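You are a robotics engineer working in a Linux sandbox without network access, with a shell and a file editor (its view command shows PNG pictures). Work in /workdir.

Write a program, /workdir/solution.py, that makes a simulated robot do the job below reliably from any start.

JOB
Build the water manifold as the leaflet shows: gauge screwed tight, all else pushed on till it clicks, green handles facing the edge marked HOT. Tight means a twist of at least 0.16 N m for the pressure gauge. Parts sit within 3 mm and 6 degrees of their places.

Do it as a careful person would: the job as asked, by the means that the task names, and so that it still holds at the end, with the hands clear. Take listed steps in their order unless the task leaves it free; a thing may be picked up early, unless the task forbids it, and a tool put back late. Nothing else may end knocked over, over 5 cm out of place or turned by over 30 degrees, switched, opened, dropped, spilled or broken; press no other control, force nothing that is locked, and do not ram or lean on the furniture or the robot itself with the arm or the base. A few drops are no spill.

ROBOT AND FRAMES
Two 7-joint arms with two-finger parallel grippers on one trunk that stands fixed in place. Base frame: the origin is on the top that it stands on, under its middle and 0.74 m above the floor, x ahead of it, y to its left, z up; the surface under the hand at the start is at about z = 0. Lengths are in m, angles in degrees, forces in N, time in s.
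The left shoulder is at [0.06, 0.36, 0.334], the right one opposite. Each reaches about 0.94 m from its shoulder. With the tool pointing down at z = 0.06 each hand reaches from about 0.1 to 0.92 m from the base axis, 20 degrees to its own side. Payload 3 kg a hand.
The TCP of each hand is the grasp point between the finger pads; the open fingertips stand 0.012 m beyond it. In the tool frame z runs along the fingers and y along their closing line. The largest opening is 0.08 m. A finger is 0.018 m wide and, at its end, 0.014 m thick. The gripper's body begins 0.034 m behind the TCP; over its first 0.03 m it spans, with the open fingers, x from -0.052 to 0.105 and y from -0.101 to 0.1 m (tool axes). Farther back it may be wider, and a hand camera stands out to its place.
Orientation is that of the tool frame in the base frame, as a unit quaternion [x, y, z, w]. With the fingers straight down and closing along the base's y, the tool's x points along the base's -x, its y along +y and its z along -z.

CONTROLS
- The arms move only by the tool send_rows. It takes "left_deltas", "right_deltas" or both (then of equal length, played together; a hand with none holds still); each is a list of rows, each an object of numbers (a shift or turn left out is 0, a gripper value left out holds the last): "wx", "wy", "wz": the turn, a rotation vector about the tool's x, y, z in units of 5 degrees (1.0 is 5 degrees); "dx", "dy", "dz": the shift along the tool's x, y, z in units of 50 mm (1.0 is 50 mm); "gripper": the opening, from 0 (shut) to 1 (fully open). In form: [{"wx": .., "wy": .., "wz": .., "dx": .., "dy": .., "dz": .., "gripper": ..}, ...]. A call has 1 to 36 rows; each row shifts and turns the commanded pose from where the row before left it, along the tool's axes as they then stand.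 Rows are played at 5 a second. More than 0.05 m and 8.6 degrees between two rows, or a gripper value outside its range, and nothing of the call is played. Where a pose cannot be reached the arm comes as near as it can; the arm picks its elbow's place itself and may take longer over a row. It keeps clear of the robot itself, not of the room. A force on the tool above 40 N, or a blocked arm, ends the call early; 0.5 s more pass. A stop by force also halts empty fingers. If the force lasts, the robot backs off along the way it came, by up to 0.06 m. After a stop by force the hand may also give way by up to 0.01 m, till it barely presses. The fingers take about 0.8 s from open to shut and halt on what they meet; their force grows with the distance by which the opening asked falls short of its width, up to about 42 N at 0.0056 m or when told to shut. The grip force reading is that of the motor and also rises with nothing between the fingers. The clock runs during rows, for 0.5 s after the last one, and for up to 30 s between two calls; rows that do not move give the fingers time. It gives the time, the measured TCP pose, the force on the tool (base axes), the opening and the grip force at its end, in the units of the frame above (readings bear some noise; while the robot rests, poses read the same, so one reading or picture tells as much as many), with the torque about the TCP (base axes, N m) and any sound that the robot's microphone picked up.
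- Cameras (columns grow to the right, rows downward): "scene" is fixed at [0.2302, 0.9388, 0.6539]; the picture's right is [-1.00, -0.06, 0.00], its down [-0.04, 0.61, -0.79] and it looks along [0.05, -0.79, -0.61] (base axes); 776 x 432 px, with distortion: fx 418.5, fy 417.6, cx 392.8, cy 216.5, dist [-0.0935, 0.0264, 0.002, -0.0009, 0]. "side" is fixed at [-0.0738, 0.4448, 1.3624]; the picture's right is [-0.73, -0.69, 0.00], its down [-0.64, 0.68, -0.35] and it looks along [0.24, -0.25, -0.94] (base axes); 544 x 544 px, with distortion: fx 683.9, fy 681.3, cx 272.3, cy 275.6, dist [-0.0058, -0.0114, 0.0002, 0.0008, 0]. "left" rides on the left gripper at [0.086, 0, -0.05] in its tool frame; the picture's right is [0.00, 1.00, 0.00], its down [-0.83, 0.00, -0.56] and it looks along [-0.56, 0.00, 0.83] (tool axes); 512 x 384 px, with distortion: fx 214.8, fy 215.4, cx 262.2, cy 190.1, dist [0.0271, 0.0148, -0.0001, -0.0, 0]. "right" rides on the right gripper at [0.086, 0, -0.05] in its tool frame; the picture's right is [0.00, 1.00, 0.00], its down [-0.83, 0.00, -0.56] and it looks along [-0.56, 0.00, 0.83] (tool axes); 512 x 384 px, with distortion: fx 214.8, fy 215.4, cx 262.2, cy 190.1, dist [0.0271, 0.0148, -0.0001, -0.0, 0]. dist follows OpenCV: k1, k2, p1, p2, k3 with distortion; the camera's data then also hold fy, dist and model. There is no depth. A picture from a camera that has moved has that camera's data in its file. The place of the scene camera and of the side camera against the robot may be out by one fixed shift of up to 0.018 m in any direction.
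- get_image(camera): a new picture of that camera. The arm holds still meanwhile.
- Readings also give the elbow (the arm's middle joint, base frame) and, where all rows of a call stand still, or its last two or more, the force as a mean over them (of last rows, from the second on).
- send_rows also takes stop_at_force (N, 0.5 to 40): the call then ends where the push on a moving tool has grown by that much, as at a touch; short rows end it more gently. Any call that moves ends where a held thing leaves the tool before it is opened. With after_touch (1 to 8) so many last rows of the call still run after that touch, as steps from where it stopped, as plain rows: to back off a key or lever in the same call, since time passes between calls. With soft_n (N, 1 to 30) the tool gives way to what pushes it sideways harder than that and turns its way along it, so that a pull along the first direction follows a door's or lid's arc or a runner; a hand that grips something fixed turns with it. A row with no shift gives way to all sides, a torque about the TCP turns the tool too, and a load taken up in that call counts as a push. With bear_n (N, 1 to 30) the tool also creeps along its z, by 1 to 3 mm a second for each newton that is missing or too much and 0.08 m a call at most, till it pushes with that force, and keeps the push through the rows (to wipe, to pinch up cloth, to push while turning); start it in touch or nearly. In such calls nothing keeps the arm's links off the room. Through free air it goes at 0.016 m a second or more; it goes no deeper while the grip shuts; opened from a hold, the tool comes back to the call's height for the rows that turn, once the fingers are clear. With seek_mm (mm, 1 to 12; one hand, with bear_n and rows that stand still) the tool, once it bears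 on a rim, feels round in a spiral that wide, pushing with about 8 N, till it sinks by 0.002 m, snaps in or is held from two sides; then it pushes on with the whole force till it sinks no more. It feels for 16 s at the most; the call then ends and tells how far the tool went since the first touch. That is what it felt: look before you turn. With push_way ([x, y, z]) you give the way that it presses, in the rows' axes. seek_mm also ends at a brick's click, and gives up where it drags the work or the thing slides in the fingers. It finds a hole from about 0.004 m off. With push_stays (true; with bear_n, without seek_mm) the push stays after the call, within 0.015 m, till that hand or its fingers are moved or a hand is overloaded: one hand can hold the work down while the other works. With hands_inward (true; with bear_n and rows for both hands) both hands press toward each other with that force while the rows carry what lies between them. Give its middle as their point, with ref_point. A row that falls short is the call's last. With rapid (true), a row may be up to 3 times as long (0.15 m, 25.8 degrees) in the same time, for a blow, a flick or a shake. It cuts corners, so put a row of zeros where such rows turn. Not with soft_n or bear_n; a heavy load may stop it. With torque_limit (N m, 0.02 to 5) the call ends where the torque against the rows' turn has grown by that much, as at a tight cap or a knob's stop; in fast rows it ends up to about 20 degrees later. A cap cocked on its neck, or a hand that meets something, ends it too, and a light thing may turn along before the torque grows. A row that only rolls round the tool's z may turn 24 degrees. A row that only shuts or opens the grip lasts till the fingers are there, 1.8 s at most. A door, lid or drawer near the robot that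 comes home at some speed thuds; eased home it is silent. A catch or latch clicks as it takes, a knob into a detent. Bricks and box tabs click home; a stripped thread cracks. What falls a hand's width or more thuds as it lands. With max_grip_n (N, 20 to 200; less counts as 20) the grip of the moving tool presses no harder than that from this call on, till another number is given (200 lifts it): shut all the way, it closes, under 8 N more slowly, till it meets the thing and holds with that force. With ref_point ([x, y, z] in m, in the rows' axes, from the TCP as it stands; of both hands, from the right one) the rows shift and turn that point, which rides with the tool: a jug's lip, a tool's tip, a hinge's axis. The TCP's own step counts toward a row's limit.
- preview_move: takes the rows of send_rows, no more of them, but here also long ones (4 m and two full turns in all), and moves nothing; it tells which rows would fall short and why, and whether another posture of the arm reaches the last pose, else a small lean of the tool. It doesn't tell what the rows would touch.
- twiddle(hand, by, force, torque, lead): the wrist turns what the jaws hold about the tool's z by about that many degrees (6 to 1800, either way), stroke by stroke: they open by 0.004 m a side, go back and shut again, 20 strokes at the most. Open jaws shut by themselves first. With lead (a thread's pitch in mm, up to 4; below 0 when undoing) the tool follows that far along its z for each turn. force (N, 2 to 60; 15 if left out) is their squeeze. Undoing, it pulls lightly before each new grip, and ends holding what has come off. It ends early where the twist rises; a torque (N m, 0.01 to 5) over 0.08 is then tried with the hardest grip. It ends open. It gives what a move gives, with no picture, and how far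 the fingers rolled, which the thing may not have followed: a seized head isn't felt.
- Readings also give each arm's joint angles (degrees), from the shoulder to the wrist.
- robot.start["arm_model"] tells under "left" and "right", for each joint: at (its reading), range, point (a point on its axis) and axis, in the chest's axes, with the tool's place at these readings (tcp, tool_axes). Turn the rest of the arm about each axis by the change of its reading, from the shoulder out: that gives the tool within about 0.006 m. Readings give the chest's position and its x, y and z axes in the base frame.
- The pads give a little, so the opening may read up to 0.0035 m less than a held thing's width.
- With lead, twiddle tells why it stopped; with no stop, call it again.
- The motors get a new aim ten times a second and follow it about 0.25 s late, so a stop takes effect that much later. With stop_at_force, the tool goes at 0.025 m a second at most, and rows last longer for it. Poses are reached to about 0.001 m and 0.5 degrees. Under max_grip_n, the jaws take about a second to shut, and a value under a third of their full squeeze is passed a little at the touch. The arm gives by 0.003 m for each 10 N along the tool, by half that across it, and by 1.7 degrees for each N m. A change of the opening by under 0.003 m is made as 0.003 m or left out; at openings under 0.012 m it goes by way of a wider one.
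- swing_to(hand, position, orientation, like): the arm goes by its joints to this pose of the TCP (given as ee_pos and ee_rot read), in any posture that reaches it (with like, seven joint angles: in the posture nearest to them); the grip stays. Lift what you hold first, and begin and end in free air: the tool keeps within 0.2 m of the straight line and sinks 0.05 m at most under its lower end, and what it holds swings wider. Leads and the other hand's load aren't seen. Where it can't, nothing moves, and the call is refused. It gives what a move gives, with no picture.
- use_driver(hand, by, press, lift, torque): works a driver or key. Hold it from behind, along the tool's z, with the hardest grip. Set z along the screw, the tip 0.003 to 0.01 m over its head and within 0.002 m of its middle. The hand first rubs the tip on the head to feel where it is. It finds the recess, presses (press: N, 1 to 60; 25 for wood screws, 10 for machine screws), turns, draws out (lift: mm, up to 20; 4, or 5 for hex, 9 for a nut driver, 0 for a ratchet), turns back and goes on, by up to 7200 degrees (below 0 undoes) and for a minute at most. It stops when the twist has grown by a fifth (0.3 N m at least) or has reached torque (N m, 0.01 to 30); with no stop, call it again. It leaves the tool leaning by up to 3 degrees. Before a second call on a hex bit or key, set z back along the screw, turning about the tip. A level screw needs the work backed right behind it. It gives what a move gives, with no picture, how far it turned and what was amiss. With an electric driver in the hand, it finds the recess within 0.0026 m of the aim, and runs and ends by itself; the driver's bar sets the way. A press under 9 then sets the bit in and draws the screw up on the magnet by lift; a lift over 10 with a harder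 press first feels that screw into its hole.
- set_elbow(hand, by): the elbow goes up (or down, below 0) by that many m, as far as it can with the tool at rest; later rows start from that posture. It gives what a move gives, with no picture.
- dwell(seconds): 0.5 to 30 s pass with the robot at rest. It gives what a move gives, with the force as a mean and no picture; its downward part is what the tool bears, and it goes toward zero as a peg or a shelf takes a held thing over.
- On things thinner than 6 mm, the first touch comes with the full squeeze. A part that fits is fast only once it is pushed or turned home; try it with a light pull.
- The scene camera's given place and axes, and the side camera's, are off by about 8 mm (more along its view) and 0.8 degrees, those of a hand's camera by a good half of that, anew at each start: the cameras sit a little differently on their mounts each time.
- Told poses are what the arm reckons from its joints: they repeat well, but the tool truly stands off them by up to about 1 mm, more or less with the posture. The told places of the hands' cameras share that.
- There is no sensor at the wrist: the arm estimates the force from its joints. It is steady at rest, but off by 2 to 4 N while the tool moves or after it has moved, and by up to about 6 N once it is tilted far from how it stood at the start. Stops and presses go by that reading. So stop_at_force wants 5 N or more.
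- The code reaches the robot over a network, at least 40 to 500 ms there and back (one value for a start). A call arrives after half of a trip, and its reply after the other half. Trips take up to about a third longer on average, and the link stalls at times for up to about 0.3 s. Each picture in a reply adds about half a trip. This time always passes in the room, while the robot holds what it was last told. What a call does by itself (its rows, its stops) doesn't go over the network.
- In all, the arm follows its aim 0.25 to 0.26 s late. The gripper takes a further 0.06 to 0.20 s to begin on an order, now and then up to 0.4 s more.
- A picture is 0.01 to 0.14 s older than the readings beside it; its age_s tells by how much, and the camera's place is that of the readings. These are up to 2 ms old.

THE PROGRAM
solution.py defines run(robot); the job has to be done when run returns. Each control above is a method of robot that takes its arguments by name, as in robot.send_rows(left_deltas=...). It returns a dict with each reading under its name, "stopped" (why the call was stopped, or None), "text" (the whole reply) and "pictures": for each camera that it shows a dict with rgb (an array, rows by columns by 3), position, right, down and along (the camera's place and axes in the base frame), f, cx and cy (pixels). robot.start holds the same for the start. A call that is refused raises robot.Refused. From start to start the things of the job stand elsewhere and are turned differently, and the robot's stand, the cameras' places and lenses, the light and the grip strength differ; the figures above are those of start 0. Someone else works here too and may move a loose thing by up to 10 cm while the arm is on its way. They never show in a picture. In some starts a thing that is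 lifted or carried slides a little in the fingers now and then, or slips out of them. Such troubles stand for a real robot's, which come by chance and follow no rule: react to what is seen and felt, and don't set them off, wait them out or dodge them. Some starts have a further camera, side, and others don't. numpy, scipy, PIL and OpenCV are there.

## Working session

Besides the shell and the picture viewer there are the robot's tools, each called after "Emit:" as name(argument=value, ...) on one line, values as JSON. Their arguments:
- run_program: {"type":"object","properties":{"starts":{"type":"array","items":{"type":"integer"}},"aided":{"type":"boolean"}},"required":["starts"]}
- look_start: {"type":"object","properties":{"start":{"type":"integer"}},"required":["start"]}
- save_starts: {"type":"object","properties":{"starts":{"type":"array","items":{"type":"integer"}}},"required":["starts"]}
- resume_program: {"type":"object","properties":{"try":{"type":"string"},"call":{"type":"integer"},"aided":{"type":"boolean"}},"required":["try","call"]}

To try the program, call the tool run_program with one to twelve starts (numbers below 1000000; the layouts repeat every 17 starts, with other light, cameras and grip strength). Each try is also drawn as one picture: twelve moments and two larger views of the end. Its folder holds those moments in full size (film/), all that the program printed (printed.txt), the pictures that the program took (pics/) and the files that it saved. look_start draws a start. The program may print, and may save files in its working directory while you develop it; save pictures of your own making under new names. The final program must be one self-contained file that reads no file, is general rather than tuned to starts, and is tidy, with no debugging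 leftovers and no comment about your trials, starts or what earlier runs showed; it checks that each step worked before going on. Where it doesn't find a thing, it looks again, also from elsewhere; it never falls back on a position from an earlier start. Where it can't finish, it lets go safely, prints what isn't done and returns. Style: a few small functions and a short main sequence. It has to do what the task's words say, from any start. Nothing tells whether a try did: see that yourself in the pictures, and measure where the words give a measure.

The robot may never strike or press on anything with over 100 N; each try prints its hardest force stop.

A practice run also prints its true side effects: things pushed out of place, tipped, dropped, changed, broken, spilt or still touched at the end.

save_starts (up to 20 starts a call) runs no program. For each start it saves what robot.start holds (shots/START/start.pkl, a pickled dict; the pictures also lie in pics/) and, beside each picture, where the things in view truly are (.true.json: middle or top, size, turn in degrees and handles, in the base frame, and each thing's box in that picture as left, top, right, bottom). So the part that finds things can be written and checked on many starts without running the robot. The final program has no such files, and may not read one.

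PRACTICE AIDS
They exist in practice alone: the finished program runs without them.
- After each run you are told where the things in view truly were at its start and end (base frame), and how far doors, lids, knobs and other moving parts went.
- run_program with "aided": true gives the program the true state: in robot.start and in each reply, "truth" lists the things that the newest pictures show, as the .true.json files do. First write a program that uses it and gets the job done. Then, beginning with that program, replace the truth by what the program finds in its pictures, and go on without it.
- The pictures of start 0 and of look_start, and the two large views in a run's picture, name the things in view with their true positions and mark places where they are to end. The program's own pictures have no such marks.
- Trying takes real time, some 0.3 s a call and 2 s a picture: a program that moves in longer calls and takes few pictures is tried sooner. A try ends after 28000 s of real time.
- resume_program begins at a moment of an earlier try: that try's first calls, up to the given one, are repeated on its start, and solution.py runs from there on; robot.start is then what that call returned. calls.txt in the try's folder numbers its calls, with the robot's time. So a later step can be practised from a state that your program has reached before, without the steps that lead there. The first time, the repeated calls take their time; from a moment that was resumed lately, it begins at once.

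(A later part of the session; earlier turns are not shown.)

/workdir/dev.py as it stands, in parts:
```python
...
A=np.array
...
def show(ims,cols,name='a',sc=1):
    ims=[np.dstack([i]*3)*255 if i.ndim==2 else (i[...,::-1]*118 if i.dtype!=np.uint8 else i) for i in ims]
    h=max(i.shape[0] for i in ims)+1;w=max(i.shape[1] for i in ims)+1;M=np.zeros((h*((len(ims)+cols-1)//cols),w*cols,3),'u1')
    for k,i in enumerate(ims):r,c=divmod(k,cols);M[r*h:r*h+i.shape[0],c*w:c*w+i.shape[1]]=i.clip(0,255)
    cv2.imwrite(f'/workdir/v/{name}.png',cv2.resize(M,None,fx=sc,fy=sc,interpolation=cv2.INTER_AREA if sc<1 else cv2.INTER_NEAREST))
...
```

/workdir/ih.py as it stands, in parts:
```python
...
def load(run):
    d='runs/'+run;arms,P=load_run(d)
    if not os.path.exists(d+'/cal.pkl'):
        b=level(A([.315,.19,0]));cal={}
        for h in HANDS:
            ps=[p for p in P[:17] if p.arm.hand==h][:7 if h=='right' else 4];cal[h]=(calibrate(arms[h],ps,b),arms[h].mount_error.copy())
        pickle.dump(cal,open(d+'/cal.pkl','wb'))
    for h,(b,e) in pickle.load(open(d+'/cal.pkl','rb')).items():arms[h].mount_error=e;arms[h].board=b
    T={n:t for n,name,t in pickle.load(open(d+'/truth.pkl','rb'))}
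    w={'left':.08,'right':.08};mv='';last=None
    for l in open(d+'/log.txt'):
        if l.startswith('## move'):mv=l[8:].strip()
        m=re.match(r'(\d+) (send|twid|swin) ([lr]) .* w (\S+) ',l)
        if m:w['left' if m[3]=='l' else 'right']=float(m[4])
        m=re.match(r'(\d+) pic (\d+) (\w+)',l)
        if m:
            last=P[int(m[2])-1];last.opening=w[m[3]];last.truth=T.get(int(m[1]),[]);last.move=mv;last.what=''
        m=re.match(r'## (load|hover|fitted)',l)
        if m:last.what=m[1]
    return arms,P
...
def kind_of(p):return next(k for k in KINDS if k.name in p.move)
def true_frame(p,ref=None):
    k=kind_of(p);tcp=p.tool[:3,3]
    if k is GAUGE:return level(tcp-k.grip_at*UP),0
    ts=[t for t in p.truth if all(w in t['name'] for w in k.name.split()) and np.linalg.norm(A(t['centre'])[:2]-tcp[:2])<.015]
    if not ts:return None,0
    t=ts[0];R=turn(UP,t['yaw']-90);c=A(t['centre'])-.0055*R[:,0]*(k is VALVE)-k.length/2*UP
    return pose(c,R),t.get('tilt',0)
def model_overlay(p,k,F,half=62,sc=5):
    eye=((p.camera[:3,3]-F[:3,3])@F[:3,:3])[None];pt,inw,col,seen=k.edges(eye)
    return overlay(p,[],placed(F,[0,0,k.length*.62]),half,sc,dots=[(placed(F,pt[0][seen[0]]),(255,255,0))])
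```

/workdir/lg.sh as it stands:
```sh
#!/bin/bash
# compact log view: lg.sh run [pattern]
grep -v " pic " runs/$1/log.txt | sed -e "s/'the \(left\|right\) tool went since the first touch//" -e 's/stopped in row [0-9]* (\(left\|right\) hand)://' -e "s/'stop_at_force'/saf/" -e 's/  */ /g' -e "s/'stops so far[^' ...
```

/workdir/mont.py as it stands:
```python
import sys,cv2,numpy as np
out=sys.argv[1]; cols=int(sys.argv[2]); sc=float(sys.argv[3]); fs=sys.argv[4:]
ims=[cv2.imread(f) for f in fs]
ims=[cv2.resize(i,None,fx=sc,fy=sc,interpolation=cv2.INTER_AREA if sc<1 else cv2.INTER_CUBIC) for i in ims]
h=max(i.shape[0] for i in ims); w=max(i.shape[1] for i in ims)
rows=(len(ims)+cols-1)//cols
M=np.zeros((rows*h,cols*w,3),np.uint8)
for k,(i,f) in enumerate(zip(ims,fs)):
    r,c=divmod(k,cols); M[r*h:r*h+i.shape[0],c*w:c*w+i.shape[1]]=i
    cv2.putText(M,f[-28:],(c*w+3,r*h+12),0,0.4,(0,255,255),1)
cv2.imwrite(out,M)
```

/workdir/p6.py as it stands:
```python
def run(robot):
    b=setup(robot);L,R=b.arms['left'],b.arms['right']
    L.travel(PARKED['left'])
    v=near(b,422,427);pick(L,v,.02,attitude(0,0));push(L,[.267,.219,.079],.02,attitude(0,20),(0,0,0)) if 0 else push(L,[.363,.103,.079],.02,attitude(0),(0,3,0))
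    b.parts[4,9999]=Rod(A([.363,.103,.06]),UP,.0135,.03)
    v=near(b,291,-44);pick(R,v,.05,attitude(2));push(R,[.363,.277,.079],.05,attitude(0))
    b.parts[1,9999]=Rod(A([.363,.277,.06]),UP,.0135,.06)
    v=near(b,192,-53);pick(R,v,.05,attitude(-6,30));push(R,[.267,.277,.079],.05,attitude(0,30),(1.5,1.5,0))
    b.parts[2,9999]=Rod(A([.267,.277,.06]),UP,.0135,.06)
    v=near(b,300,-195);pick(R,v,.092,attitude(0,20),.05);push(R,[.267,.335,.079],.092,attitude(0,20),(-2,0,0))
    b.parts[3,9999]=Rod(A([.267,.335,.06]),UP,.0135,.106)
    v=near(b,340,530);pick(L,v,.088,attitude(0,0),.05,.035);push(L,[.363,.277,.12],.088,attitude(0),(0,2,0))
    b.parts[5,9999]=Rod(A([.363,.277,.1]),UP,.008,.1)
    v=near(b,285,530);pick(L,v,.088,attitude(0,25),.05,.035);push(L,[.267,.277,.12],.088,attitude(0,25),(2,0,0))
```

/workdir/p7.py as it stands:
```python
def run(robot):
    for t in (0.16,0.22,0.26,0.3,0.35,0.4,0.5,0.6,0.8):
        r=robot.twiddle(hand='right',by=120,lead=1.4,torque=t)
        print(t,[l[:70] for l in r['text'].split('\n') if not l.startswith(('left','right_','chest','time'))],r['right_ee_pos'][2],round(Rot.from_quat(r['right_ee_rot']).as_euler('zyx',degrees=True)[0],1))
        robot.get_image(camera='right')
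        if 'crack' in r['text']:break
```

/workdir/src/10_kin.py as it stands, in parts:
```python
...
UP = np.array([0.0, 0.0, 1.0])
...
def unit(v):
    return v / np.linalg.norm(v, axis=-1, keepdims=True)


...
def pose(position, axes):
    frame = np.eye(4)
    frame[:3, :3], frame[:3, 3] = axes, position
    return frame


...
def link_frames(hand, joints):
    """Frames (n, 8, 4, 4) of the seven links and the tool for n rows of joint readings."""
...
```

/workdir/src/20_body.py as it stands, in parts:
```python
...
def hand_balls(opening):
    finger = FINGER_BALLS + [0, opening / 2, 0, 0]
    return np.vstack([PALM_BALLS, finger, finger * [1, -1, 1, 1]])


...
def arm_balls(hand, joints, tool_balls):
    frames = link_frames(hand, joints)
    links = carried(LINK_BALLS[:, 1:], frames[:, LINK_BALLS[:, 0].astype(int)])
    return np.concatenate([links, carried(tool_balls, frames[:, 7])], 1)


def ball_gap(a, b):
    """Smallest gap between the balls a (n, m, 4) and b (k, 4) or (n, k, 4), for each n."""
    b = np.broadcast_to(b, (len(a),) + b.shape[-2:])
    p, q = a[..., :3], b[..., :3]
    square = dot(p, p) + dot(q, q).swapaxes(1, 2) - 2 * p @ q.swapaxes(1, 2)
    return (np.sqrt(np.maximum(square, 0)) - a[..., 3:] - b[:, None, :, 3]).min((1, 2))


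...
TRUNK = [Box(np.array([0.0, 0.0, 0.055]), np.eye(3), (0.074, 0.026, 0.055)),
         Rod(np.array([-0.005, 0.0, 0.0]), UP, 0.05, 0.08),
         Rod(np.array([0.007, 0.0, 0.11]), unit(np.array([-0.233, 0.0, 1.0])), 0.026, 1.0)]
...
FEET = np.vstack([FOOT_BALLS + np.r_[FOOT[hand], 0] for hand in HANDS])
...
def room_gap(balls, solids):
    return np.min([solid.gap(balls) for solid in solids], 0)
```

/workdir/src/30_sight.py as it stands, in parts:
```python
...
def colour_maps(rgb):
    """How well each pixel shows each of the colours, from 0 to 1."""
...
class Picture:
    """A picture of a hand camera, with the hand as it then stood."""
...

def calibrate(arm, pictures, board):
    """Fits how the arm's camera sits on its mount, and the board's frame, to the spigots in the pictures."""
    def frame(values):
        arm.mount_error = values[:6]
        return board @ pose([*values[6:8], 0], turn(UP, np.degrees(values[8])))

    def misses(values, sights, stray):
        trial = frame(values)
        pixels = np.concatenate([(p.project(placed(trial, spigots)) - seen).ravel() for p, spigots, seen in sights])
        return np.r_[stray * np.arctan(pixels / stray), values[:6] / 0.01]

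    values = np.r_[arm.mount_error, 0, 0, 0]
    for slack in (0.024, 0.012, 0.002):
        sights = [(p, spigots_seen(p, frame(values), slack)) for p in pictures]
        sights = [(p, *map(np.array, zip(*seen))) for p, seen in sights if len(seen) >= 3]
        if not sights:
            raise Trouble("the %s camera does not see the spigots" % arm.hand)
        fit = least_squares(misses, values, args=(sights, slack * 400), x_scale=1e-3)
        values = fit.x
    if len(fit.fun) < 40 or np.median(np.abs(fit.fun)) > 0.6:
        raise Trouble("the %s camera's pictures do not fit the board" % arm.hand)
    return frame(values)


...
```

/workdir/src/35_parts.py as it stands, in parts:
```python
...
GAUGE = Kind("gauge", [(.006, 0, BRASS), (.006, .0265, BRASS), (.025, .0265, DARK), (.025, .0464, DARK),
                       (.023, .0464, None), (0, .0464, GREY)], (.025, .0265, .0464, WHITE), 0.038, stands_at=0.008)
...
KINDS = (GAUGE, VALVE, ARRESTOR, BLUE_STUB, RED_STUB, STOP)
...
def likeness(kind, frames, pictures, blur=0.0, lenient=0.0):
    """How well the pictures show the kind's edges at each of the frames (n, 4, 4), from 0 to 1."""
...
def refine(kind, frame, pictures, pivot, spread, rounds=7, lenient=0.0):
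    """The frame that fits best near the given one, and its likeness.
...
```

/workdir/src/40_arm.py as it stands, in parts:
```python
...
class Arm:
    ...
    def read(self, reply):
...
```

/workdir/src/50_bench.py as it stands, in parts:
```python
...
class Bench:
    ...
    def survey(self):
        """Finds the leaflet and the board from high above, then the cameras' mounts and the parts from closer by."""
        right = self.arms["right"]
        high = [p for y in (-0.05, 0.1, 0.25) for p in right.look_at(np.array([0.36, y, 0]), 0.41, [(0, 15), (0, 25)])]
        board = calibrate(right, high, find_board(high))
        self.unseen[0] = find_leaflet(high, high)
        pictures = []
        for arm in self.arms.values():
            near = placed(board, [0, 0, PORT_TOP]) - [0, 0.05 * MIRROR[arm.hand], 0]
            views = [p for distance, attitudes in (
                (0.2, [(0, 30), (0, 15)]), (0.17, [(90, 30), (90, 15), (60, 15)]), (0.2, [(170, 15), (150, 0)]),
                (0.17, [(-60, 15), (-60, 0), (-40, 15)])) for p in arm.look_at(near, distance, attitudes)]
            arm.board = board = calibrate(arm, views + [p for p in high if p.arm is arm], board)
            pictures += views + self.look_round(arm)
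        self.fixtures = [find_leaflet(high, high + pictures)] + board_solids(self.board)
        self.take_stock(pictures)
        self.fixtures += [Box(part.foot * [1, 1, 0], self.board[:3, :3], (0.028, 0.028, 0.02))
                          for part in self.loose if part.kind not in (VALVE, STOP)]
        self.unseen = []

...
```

```bash
cd /workdir; python - <<'EOF'
s=open('src/30_sight.py').read()
s=s.replace('def calibrate(arm, pictures, board):','def calibrate(arm, pictures, board, yaw_doubt=1.0):')
s=s.replace('values[:6] / 0.01]','values[:6] / 0.01, values[8] / yaw_doubt]')
open('src/30_sight.py','w').write(s)
s=open('src/50_bench.py').read()
s=s.replace('''calibrate(arm, views + [p for p in high if p.arm is arm], board)''','''calibrate(arm, views + high, board) if arm is right else calibrate(arm, views, board, 0.002)''')
open('src/50_bench.py','w').write(s)
s=open('ih.py').read()
s=s.replace("cal[h]=(calibrate(arms[h],ps,b),arms[h].mount_error.copy())","cal[h]=(calibrate(arms[h],ps,b,.002),arms[h].mount_error.copy())")
open('ih.py','w').write(s)
EOF
cat > t.py <<'EOF'
from ih import *
import collections
D=[]
for run in('017_start35','017_start12','017_start36','017_start8'):
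    arms,P=load(run)
    for p in P:
        if p.what=='load':
            F,t=true_frame(p)
            if F is not None and t<=1:D.append((run,p,kind_of(p),F))
del P
def fit(p,k,F,**kw):
    y=p.tool[:3,1];piv=pose(p.tool[:3,3],np.transpose([np.cross(y,UP),y,UP]))
    G,s=refine(k,F,[p],piv,[.002,.0007,.002,0,3,4*bool(k.handle)],**kw)
    r=Rot.from_matrix(piv[:3,:3].T@G[:3,:3]@F[:3,:3].T@piv[:3,:3]).as_rotvec(degrees=True)
    return np.r_[(G[:3,3]-F[:3,3])@piv[:3,:3]*1e3,r[1:],s]
for w in(0,.4,1):
    print('lenient',w);R=collections.defaultdict(list)
    for run,p,k,F in D:R[k.name[-4:]].append(fit(p,k,F,lenient=w))
    for n,r in R.items():r=A(r);print(' ',n,len(r),'mean',np.median(r,0).round(1),'sd',r.std(0).round(1),'max',np.abs(r-np.median(r,0)).max(0).round(1))
EOF
time python t.py
```

```text
lenient 0
  auge 12 mean [ 0.8 -0.  -0.  -0.8 -0.   0.4] sd [1.2 0.2 1.  0.6 0.  0. ] max [2.  0.4 2.5 1.3 0.  0.1]
  stop 18 mean [-0.4 -0.2  0.1 -0.9 -0.   0.3] sd [1.5 0.5 0.9 3.9 0.  0.1] max [3.7 1.1 2.  7.9 0.  0.2]
  alve 72 mean [ 0.5  0.  -1.8  0.1  0.   0.4] sd [2.3 0.5 1.2 2.7 0.8 0. ] max [11.4  1.3  5.  15.4  1.9  0.2]
  stor 24 mean [-1.1 -0.2 -0.7  0.7  0.   0.4] sd [1.3 0.7 1.3 0.8 0.  0. ] max [3.4 1.3 3.  1.7 0.  0.1]
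  stub 71 mean [10.8  0.1 -0.9 -6.3  0.   0.3] sd [5.7 0.9 1.3 3.6 0.  0. ] max [16.5  1.8  4.7 10.9  0.   0.1]
lenient 0.4
  auge 12 mean [ 1.  -0.1 -0.2 -1.  -0.   0.4] sd [1.3 0.2 0.8 0.4 0.  0.1] max [2.2 0.4 1.7 1.2 0.  0.1]
  stop 18 mean [-0.4 -0.3 -0.2  0.6 -0.   0.3] sd [1.2 0.5 1.1 3.3 0.  0.1] max [2.6 1.1 2.1 7.  0.  0.2]
  alve 72 mean [ 0.5  0.  -1.7  0.5 -0.1  0.4] sd [1.8 0.5 1.2 2.1 0.8 0. ] max [5.8 1.3 3.6 8.2 3.  0.3]
  stor 24 mean [-1.4 -0.1 -0.2  0.4  0.   0.4] sd [1.2 0.7 1.2 0.9 0.  0. ] max [3.4 1.3 3.1 1.8 0.  0.1]
  stub 71 mean [ 3.8  0.1 -2.4 -1.5 -0.   0.3] sd [6.8 1.  1.2 4.1 0.  0. ] max [15.   1.9  3.   9.4  0.   0.1]
lenient 1
  auge 12 mean [ 1.  -0.1 -0.4 -0.7  0.   0.4] sd [1.5 0.3 0.7 0.4 0.  0. ] max [2.2 0.6 1.5 1.2 0.  0.1]
  stop 18 mean [-0.9 -0.1 -0.1  1.9 -0.   0.3] sd [0.6 0.6 0.9 1.5 0.  0.1] max [1.2 1.2 2.4 2.6 0.  0.3]
  alve 72 mean [-0.   0.  -1.4  0.8 -0.3  0.3] sd [1.2 0.5 1.  1.2 1.1 0. ] max [3.9 1.2 3.1 5.9 3.5 0.2]
  stor 24 mean [-2.  -0.1 -0.3  1.3  0.   0.4] sd [1.9 0.6 1.2 1.2 0.  0.1] max [6.6 1.1 3.1 4.1 0.  0.2]
  stub 71 mean [ 0.7 -0.  -0.7  0.2  0.   0.2] sd [4.4 0.8 0.7 2.4 0.  0. ] max [9.6 1.5 2.1 5.3 0.  0.1]
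real	2m49.263s
user	2m44.092s
sys	0m5.406s
```

```bash
cd /workdir; cat > t.py <<'EOF'
from ih import *
import collections,sys
D=[]
for run in('017_start35','017_start12','017_start36','017_start8'):
    arms,P=load(run)
    for p in P:
        if p.what=='load':
            F,t=true_frame(p)
            if F is not None and kind_of(p) is not GAUGE:
                p.colours=p.colours.astype(np.float16);p.rgb=p.rgb.astype(np.float16);p.shades=p.shades.astype(np.float16);D.append((run,{k:v for k,v in p.__dict__.items() if k not in('colours','shades')},kind_of(p).name,F,t))
pickle.dump(D,open('inhand.pkl','wb'))
EOF
python t.py; cat > ih2.py <<'EOF'
from ih import *
import collections,sys
def data(names,every=1):
    for run,d,kn,F,t in [x for x in pickle.load(open('inhand.pkl','rb')) if any(n in x[2] for n in names)][::every]:
        p=Picture.__new__(Picture);p.__dict__=d;p.rgb=p.rgb.astype(np.float32);p.colours=colour_maps(p.rgb);p.shades=cv2.GaussianBlur(np.log(p.rgb+.15),(0,0),.7)
        yield run,p,next(k for k in KINDS if k.name==kn),F,t
def pivot(p):
    y=unit(p.tool[:3,1]*[1,1,0]);return pose(p.tool[:3,3],np.transpose([np.cross(y,UP),y,UP]))
def err(p,G,F):
    piv=pivot(p);r=Rot.from_matrix(piv[:3,:3].T@G[:3,:3]@F[:3,:3].T@piv[:3,:3]).as_rotvec(degrees=True)
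    return np.r_[(G[:3,3]-F[:3,3])@piv[:3,:3]*1e3,r]
def report(n,r):
    r=A(r);print(' ',n,len(r),'med',np.median(r,0).round(1),'sd',r.std(0).round(1),'max',np.abs(r-np.median(r,0)).max(0).round(1),flush=True)
EOF
cat > t.py <<'EOF'
from ih2 import *
ims=[]
for run,p,k,F,t in list(data(['stub'],7))[:10]:
    G,s=refine(k,F,[p],pivot(p),[.002,.0007,.002,.7,3,0],rounds=10,lenient=1);print(err(p,G,F).round(1),round(s,3),likeness(k,F[None],[p],0,1),t)
    ims.append(model_overlay(p,k,G,90,3)[:,130:-130])
show(ims,5)
EOF
python t.py
```

```text
[ 6.6 -0.2 -1.7  0.2 -3.3  0. ] 0.243 [0.492] 0
[-0.9  0.  -2.5  0.2  1.2  0. ] 0.197 [0.576] 0
[-8.3 -0.9 -0.4 -0.2  5.3 -0. ] 0.211 [0.532] 0
[ 4.  -0.1 -1.1 -0.2 -1.4 -0. ] 0.173 [0.612] 0
[ 0.4  0.1 -1.5 -0.7  0.7  0. ] 0.159 [0.578] 0
[-6.1 -1.6 -1.5 -1.2  3.7 -0. ] 0.191 [0.521] 0
[ 4.2 -0.1 -1.   0.6 -1.5 -0. ] 0.174 [0.562] 1
[ 1.3 -0.2 -2.3  0.5  0.6  0. ] 0.162 [0.556] 0
[-7.5  0.5 -0.8  0.1  4.7  0. ] 0.182 [0.592] 0
[-1.3  1.  -1.8  0.1  1.1  0. ] 0.124 [0.538] 0
```

View /workdir/v/a.png

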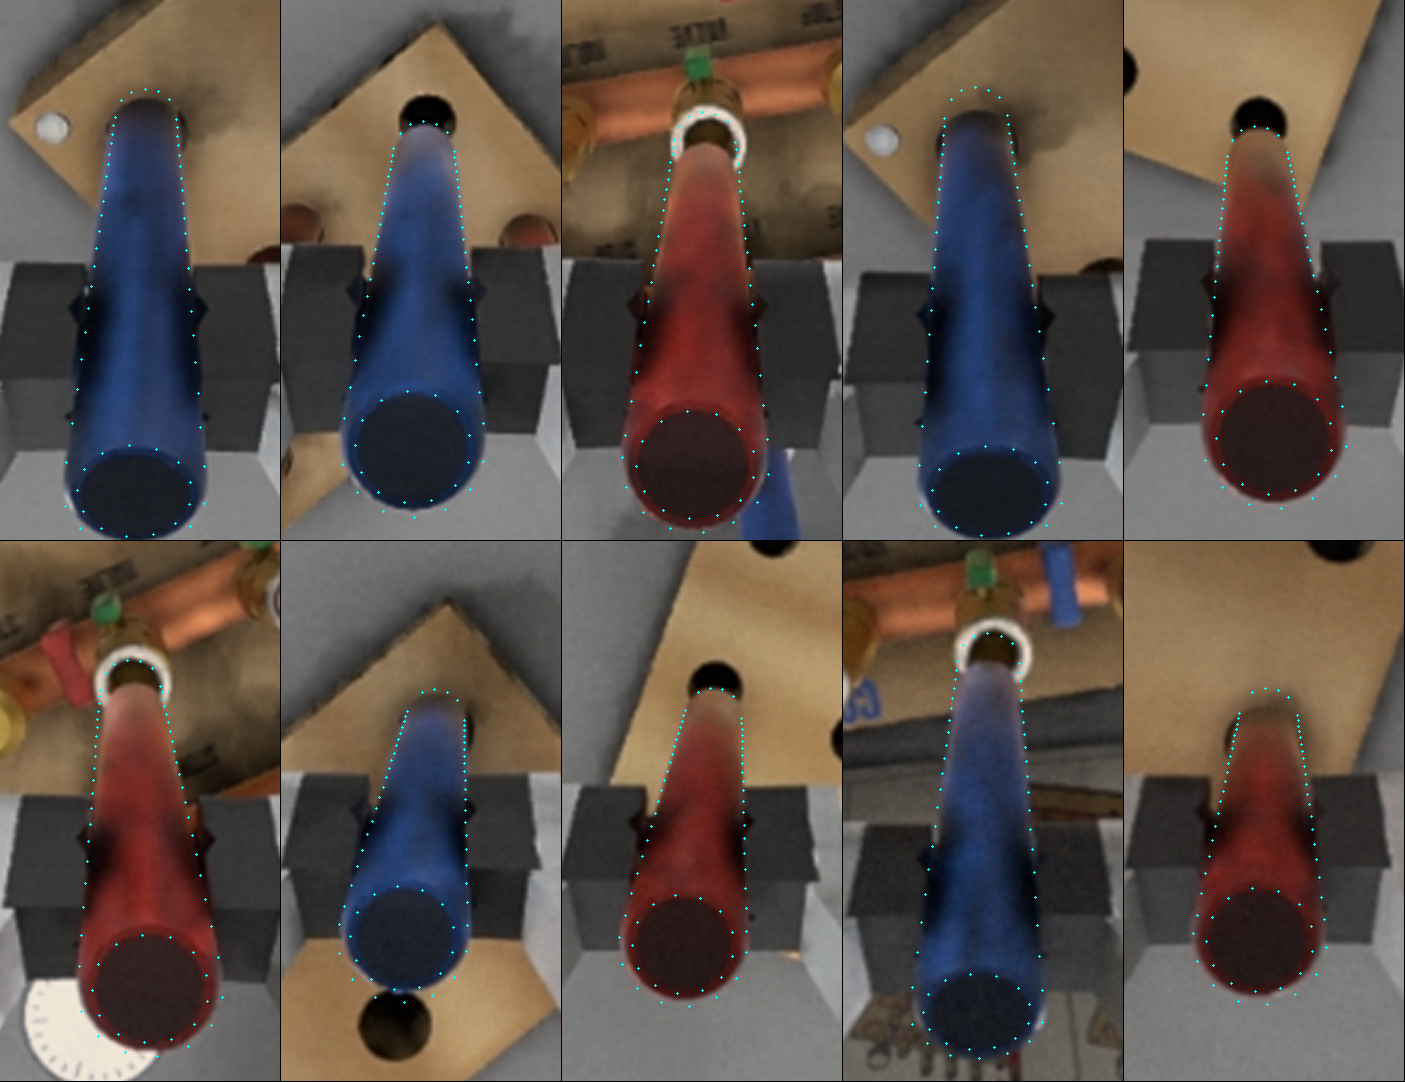

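```bash
cd /workdir; cat > t.py <<'EOF'
from dev import *
import re
def parts(h,J):
    b=arm_balls(h,J,hand_balls(.03));far=b[:,20:]
    return ball_gap(far,FEET),ball_gap(far[:,3:],b[:,:11]),room_gap(b[:,10:],TRUNK),ball_gap(b[:,31:],b[:,14:23])
for f in sorted(glob.glob('runs/017*/log.txt')):
    for l in open(f):
        if '## REF' in l:
            h=l.split()[2];a,b,o=[A(eval(x)) for x in re.findall(r'\[.*?\]',l)];J=np.linspace(a,b,30);T=link_frames(h,J)[:,7,:3,3]
            d=np.linalg.norm(np.cross(T-T[0],unit(T[-1]-T[0])),axis=1).max()
            print(h,[f'{x.min():.3f}@{x.argmin()}' for x in parts(h,J)],'sink',round(min(T[0,2],T[-1,2])-T[:,2].min(),3),'off',round(d,3),T[0].round(2),T[-1].round(2))
EOF
python t.py; grep -l -i "push" *.py; wc -l t2.py p6.py p7.py p8.py; cat t2.py | head -60
```

```text
left ['0.078@0', '0.062@0', '0.207@29', '0.065@0'] sink 0.0 off 0.079 [0.28 0.44 0.09] [0.49 0.2  0.19]
left ['0.246@0', '0.138@0', '0.286@29', '0.104@0'] sink 0.0 off 0.095 [0.34 0.62 0.17] [0.63 0.25 0.5 ]
left ['0.052@0', '0.055@0', '0.198@29', '0.062@0'] sink 0.0 off 0.061 [0.24 0.46 0.09] [0.44 0.21 0.2 ]
left ['0.187@0', '0.121@0', '0.294@29', '0.110@29'] sink 0.0 off 0.099 [0.23 0.58 0.14] [0.54 0.31 0.52]
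left ['0.292@0', '0.207@0', '0.258@0', '0.057@0'] sink 0.0 off 0.017 [0.39 0.63 0.32] [0.54 0.46 0.28]
left ['0.341@29', '0.226@29', '0.288@0', '0.071@0'] sink 0.0 off 0.016 [0.54 0.47 0.28] [0.58 0.26 0.24]
left ['0.067@0', '0.063@29', '0.194@29', '0.062@0'] sink 0.0 off 0.056 [0.27 0.45 0.09] [0.43 0.19 0.21]
left ['0.293@0', '0.200@29', '0.302@29', '0.067@0'] sink 0.0 off 0.021 [0.48 0.29 0.19] [0.49 0.11 0.18]
p5.py
p5lib.py
p6.py
solution.py
  12 t2.py
  14 p6.py
   6 p7.py
  25 p8.py
  57 total
from dev import *
C=pickle.load(open('cal.pkl','rb'));O={};ims=[]
for d in sorted(glob.glob('runs/013_start*')):
    arms,P=load_run(d)
    for h in HANDS:arms[h].mount_error=C[d][h]
    L=find_leaflet(P[:3],P);O[int(d[-2:])%17]=(L.centre,L.axes,L.half);f=L.centre-L.axes@[.06,0,.155]
    im=mean_view(P,lambda p:p.rgb.mean(2),grid(pose(f+.07*L.axes[:,2],L.axes[:,[2,1,0]]),(.08,.3),.002))*.6;im[:20,[45,255]]=0;ims.append(im)
    a=Arm.__new__(Arm);a.hand='right';a.mount_error=np.zeros(6)
    for p in P[:3]:p.arm=a
    b=calibrate(a,P[:3],find_board(P[:3]));L2=find_leaflet(P[:3],P[:3])
    print(d[-2:],f,L2.centre-L.centre,end=' ')
pickle.dump(O,open('leaf.pkl','wb'));show(ims,5)
```

```bash
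cd /workdir; ./lg.sh 017_start8 | grep -B4 -A9 "TROUBLE" | cut -c1-170; sed -n '150,175p' runs/017_start35/calls.txt | tr '\n' ';'; python mont.py v/a.png 4 0.7 $(ls runs/017_start7/pics/*left.png | tail -4) $(ls runs/015_start4/pics/*right.png | tail -3) runs/017_start36/pics/$(ls runs/017_start36/pics | grep png | tail -1)
```

```text
176 send r g0.52 t419 [363.6 160.9 156.9] F [ 1.6 -2.6 -0.3] w 0.042 0.0 
## hover valve 0.35 [0.098 0.035 0. ] [0.097 0.035 0. ] | est [96.7 34.7 0. ] -38.5 true ed valve [91. 36. 30.] -101.0
179 send r t422 [ 96.9 34.9 117.8] F [-0.1 -0.8 -0.4] w 0.042 0.0 
180 send r {saf: 12} t426 [96.6 36.2 54.6] F [-0.9 -1.8 0.9] w 0.042 0.1 [' FORCE']
## TROUBLE the right hand met something
181 send r t427 [ 96.6 35.1 114.8] F [ 0.1 -1.5 -1.5] w 0.042 0.0 
## stock [('val', 476, -70), ('val', 142, -54), ('val', 97, 35), ('arr', 235, -195), ('arr', 301, -194), ('blu', 229, 530), ('blu', 339, 530), ('blu', 284, 580), ('red', 
## move right valve on hot port 2
195 send r g0.52 t445 [ 482. -360.1 429. ] F [ 1.2 -1.3 -1.3] w 0.042 0.1 
## hover valve 0.336 [0.097 0.035 0. ] [0.096 0.035 0. ] | est [96.2 34.8 0. ] -58.3 true ed valve [90. 35. 30.] -95.0
199 send r t451 [ 96.5 34.8 118.5] F [ 2.1 -1.3 -0.1] w 0.042 0.0 
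200 send r {saf: 12} t454 [96.1 35.2 48. ] F [ 1. -2.4 -3.3] w 0.042 0.1 
201 send r g0.00 t456 [96.1 34.8 48.1] F [ 0.6 -2.7 -3.4] w 0.026 35.2 
## load 0.118 [-1.03 0.193 0.109] [ -0. -12.641 9.224] TRUE [-0.2 2.6 -0. ] -30 tilt 1
150 375.6 s get_image;151 379.6 s send_rows;152 379.7 s get_image;153 382.8 s swing_to;154 383.0 s get_image;155 385.2 s send_rows;156 387.3 s send_rows;157 390.3 s send_rows;158 391.2 s send_rows;159 392.9 s send_rows;160 393.9 s send_rows;161 394.1 s get_image;162 395.6 s send_rows;163 397.7 s swing_to;164 397.9 s get_image;165 399.1 s send_rows;166 402.5 s send_rows;167 403.8 s send_rows;168 404.0 s get_image;169 408.0 s send_rows;170 408.1 s get_image;171 411.4 s swing_to;172 414.7 s swing_to;173 414.9 s get_image;174 417.0 s send_rows;175 419.4 s send_rows;
```

View /workdir/v/a.png

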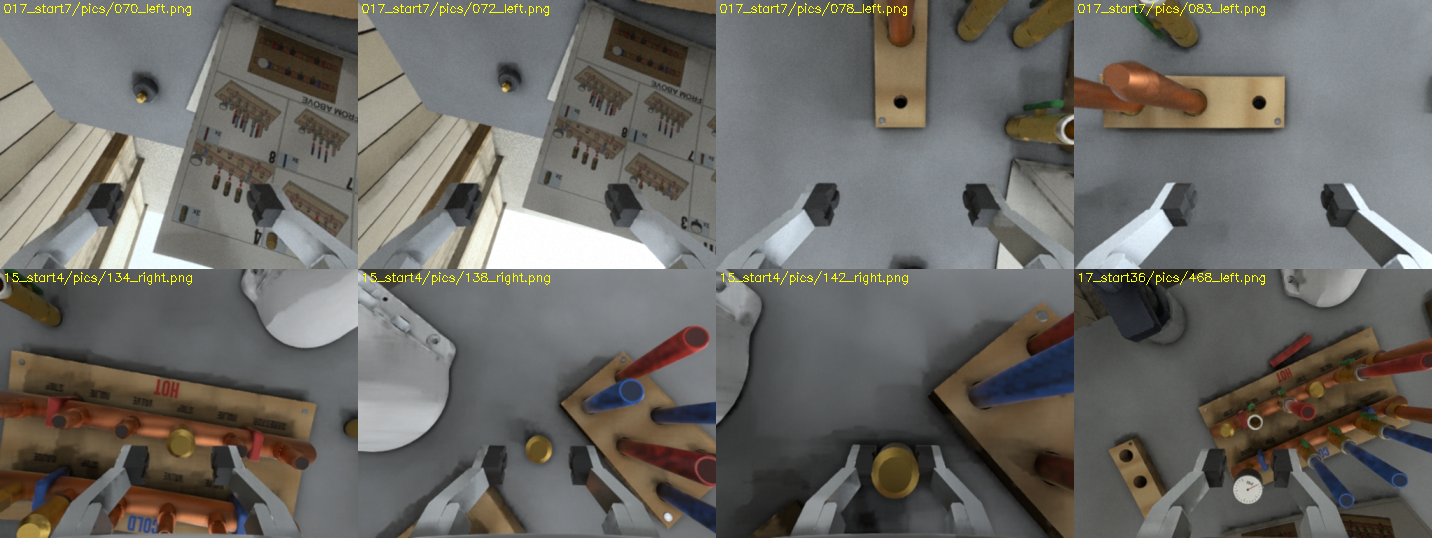

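```bash
cd /workdir && wc -l src/*.py && cat src/00_head.py src/10_kin.py src/20_body.py
```

```text
   11 src/00_head.py
   94 src/10_kin.py
   92 src/20_body.py
  246 src/30_sight.py
  174 src/35_parts.py
  163 src/40_arm.py
  105 src/50_bench.py
   92 src/60_plan.py
  143 src/70_work.py
   45 src/90_log.py
 1165 total
"""Builds the water manifold of the leaflet with two arms and their hand cameras."""
import itertools
from dataclasses import dataclass, field

import cv2
import numpy as np
from scipy import ndimage
from scipy.optimize import least_squares
from scipy.spatial.transform import Rotation as Rot


# ---------------------------------------------------------------- kinematics

UP = np.array([0.0, 0.0, 1.0])
HANDS = ("right", "left")
MIRROR = {"left": -1, "right": 1}
FOOT = {"left": np.array([0.06, 0.36, 0.0]), "right": np.array([0.06, -0.36, 0.0])}
JOINT_RANGE = np.array([[-164, 164], [-99, 99], [-164, 164], [6, 174], [-164, 164], [-33, 179], [-209, 119]])
LINKS = [(0, .334, 0), (0, 0, -90), (0, .316, 90), (.0825, 0, 90), (-.0825, .384, -90), (0, 0, 90), (.088, 0, 90)]
TOOL_LENGTH = 0.207


def unit(v):
    return v / np.linalg.norm(v, axis=-1, keepdims=True)


def dot(a, b):
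    return (a * b).sum(-1, keepdims=True)


def turn(axis, degrees):
    return Rot.from_rotvec(unit(np.asarray(axis, float)) * np.radians(degrees)).as_matrix()


def angle_between(a, b):
    return np.degrees(np.arccos(np.clip(unit(a) @ unit(b), -1, 1)))


def pose(position, axes):
    frame = np.eye(4)
    frame[:3, :3], frame[:3, 3] = axes, position
    return frame


def shifted(frame, by):
    return pose(frame[:3, 3] + by, frame[:3, :3])


def attitude(yaw, lean=0.0, roll=0.0):
    """Tool axes: fingers down, camera toward -x; then leant (camera side up), rolled and yawed."""
    return turn(UP, yaw) @ turn([0, 1, 0], lean) @ turn([1, 0, 0], roll) @ np.diag([-1.0, 1.0, -1.0])


def link_frames(hand, joints):
    """Frames (n, 8, 4, 4) of the seven links and the tool for n rows of joint readings."""
    side = MIRROR[hand]
    q = np.radians(np.atleast_2d(joints) * [side, 1, side, -1, side, -1, side] + [0, 0, 0, 0, 0, 180, 0])
    frame = np.tile(np.eye(4), (len(q), 1, 1))
    frame[:, :3, 3] = FOOT[hand]
    frames = []
    for (a, d, twist), c, s in zip(LINKS, np.cos(q.T), np.sin(q.T)):
        fixed, joint = np.eye(4), np.tile(np.eye(4), (len(q), 1, 1))
        fixed[:3, :3], fixed[0, 3] = turn([1, 0, 0], twist), a
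        joint[:, 0, 0], joint[:, 0, 1], joint[:, 1, 0], joint[:, 1, 1], joint[:, 2, 3] = c, -s, s, c, d
        frame = frame @ fixed @ joint
        frames.append(frame)
    tool = np.diag([-1.0, -1.0, 1.0, 1.0])
    tool[2, 3] = TOOL_LENGTH
    return np.stack(frames + [frame @ tool], 1)


def postures(hand, position, axes):
    """Joint readings that give a tool pose: one row per last-joint angle and branch, NaN where none."""
    side = MIRROR[hand]
    last = np.arange(JOINT_RANGE[6, 0] + 4, JOINT_RANGE[6, 1] - 3, 4)
    wrist_branch = np.repeat([1, 1, -1, -1], len(last))[:, None]
    shoulder_branch = np.repeat([1, -1, 1, -1], len(last))[:, None]
    q7 = np.radians(side * np.tile(last, 4))[:, None]
    x6, y6 = -np.cos(q7) * axes[:, 0] + np.sin(q7) * axes[:, 1], -axes[:, 2]
    back = FOOT[hand] + 0.334 * UP - (position + TOOL_LENGTH * y6 - 0.088 * x6)
    upper, lower = np.hypot(.316, .0825), np.hypot(.384, .0825)
    with np.errstate(invalid="ignore", divide="ignore"):
        q4 = np.arccos((upper ** 2 + lower ** 2 - dot(back, back)) / (2 * upper * lower))
        q4 += np.arctan2(.316, .0825) + np.arctan2(.384, .0825) - 2 * np.pi
        across = .0825 - .0825 * np.cos(q4) - .316 * np.sin(q4)
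        along = -.384 + .0825 * np.sin(q4) - .316 * np.cos(q4)
        a, b = dot(back, x6), dot(back, y6)
        q6 = np.arctan2(a, b) + wrist_branch * np.arccos(along / np.hypot(a, b))
        y4, x5 = np.sin(q6) * x6 + np.cos(q6) * y6, np.cos(q6) * x6 - np.sin(q6) * y6
        x4 = (back - along * y4) / across
        q5 = np.arctan2(-dot(x5, np.cross(x4, y4)), dot(x5, x4))
        x3, z3 = np.cos(q4) * x4 - np.sin(q4) * y4, np.sin(q4) * x4 + np.cos(q4) * y4
        q2 = shoulder_branch * np.arccos(np.clip(z3[:, 2:], -1, 1))
        q1 = np.arctan2(shoulder_branch * z3[:, 1:2], shoulder_branch * z3[:, :1])
        z2 = np.c_[-np.sin(q1), np.cos(q1), 0 * q1]
        q3 = np.arctan2(dot(x3, z2), dot(x3, np.cross(z2, z3)))
        q6 = (q6 + 1) % (2 * np.pi) - 1
    return np.degrees(np.c_[side * q1, q2, side * q3, -q4, side * q5, np.pi - q6, side * q7])


def joint_margin(joints):
    """Degrees left to the nearest joint limit; far below zero where there is no posture."""
    return np.nan_to_num(np.minimum(joints - JOINT_RANGE[:, 0], JOINT_RANGE[:, 1] - joints).min(-1), nan=-99)


# ---------------------------------------------------------------- clearance

# The robot as balls (x, y, z, radius): its foot, and per link in that link's frame.
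FOOT_BALLS = np.array([(0, 0, 0, .072), (0, 0, .035, .068), (0, 0, .07, .064), (0, 0, .1, .06), (0, 0, .13, .057),
                       (-.07, .03, .02, .07), (-.07, -.03, .02, .07)])
LINK_BALLS = np.array([
    (0, 0, 0, -.17, .057), (0, 0, -.015, -.12, .06), (0, 0, -.045, -.07, .06), (0, 0, -.072, 0, .058),
    (0, 0, -.03, 0, .06), (1, 0, 0, .03, .06), (1, 0, 0, .072, .058), (1, 0, -.07, .045, .06),
    (1, 0, -.12, .015, .06), (1, 0, -.17, 0, .057), (2, 0, 0, -.1, .057), (2, .02, .015, -.06, .06),
    (2, .05, .035, -.03, .058), (2, .0825, .055, 0, .057), (3, 0, 0, 0, .057), (3, 0, 0, .055, .057),
    (3, -.04, .035, .035, .058), (3, -.065, .06, .015, .058), (3, -.0825, .095, 0, .057), (4, 0, 0, -.23, .057),
    (4, 0, .035, -.18, .05), (4, 0, .06, -.13, .045), (4, 0, .07, -.09, .045), (4, 0, .075, -.045, .047),
    (4, 0, .08, 0, .05), (4, 0, .035, 0, .052), (5, 0, 0, .005, .05), (5, .045, .005, .005, .048),
    (5, .088, -.01, 0, .046), (5, .088, .038, 0, .046)])
PALM_BALLS = np.array(
    [(x, y, -.044, .01) for x in (-.01, .01) for y in np.linspace(-.092, .092, 17)]
    + [(0, y, z, .025) for z in (-.066, -.09) for y in np.linspace(-.078, .078, 9)]
    + [(-.042, y, z, .01) for y in (-.01, .01) for z in (-.044, -.058, -.072)]
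    + [(.088, 0, -.06, .02), (.065, 0, -.078, .012), (.045, 0, -.092, .012)]
    + [(0, 0, -.132, .045), (0, 0, -.165, .045), (0, .06, -.122, .03), (0, -.06, -.122, .03)])
FINGER_BALLS = np.array([(-.003, .007, .005, .007), (.003, .007, .005, .007), (0, .009, -.006, .009),
                         (0, .013, -.017, .011), (0, .017, -.028, .011)])


def hand_balls(opening):
    finger = FINGER_BALLS + [0, opening / 2, 0, 0]
    return np.vstack([PALM_BALLS, finger, finger * [1, -1, 1, 1]])


def carried(balls, frames):
    """Balls (m, 4) moved by frames (n, 4, 4) or (n, m, 4, 4)."""
    frames = frames if frames.ndim == 4 else frames[:, None]
    centres = np.einsum("...ij,...j->...i", frames[..., :3, :3], balls[:, :3]) + frames[..., :3, 3]
    return np.concatenate([centres, np.broadcast_to(balls[:, 3:], centres.shape[:2] + (1,))], -1)


def arm_balls(hand, joints, tool_balls):
    frames = link_frames(hand, joints)
    links = carried(LINK_BALLS[:, 1:], frames[:, LINK_BALLS[:, 0].astype(int)])
    return np.concatenate([links, carried(tool_balls, frames[:, 7])], 1)


def ball_gap(a, b):
    """Smallest gap between the balls a (n, m, 4) and b (k, 4) or (n, k, 4), for each n."""
    b = np.broadcast_to(b, (len(a),) + b.shape[-2:])
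    p, q = a[..., :3], b[..., :3]
    square = dot(p, p) + dot(q, q).swapaxes(1, 2) - 2 * p @ q.swapaxes(1, 2)
    return (np.sqrt(np.maximum(square, 0)) - a[..., 3:] - b[:, None, :, 3]).min((1, 2))


def solid_gap(outside, radii):
    """Smallest gap from balls to a solid, given how far their centres lie outside it along each of its axes."""
    return (np.linalg.norm(np.maximum(outside, 0), axis=-1) + np.minimum(outside.max(-1), 0) - radii).min(-1)


@dataclass(eq=False)
class Box:
    centre: np.ndarray
    axes: np.ndarray
    half: tuple

    def gap(self, balls):
        return solid_gap(np.abs((balls[..., :3] - self.centre) @ self.axes) - self.half, balls[..., 3])


@dataclass(eq=False)
class Rod:
    foot: np.ndarray
    axis: np.ndarray
    radius: float
    length: float

    def gap(self, balls):
        offset = balls[..., :3] - self.foot
        along = offset @ self.axis
        out = np.sqrt(np.maximum((offset ** 2).sum(-1) - along ** 2, 0)) - self.radius
        return solid_gap(np.stack([out, np.abs(along - self.length / 2) - self.length / 2], -1), balls[..., 3])


TABLE = Box(-UP, np.eye(3), (3, 3, 1))
TRUNK = [Box(np.array([0.0, 0.0, 0.055]), np.eye(3), (0.074, 0.026, 0.055)),
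         Rod(np.array([-0.005, 0.0, 0.0]), UP, 0.05, 0.08),
         Rod(np.array([0.007, 0.0, 0.11]), unit(np.array([-0.233, 0.0, 1.0])), 0.026, 1.0)]
WORKSPACE_SIDES = [Box(np.array([0.0, y, 0.0]), np.eye(3), (3, 1, 3)) for y in (-1.62, 1.9)]
FEET = np.vstack([FOOT_BALLS + np.r_[FOOT[hand], 0] for hand in HANDS])
FOOT_ROOM, ARM_ROOM, SELF_ROOM = 0.043, 0.055, 0.02  # what the robot keeps free round itself


def room_gap(balls, solids):
    return np.min([solid.gap(balls) for solid in solids], 0)
```

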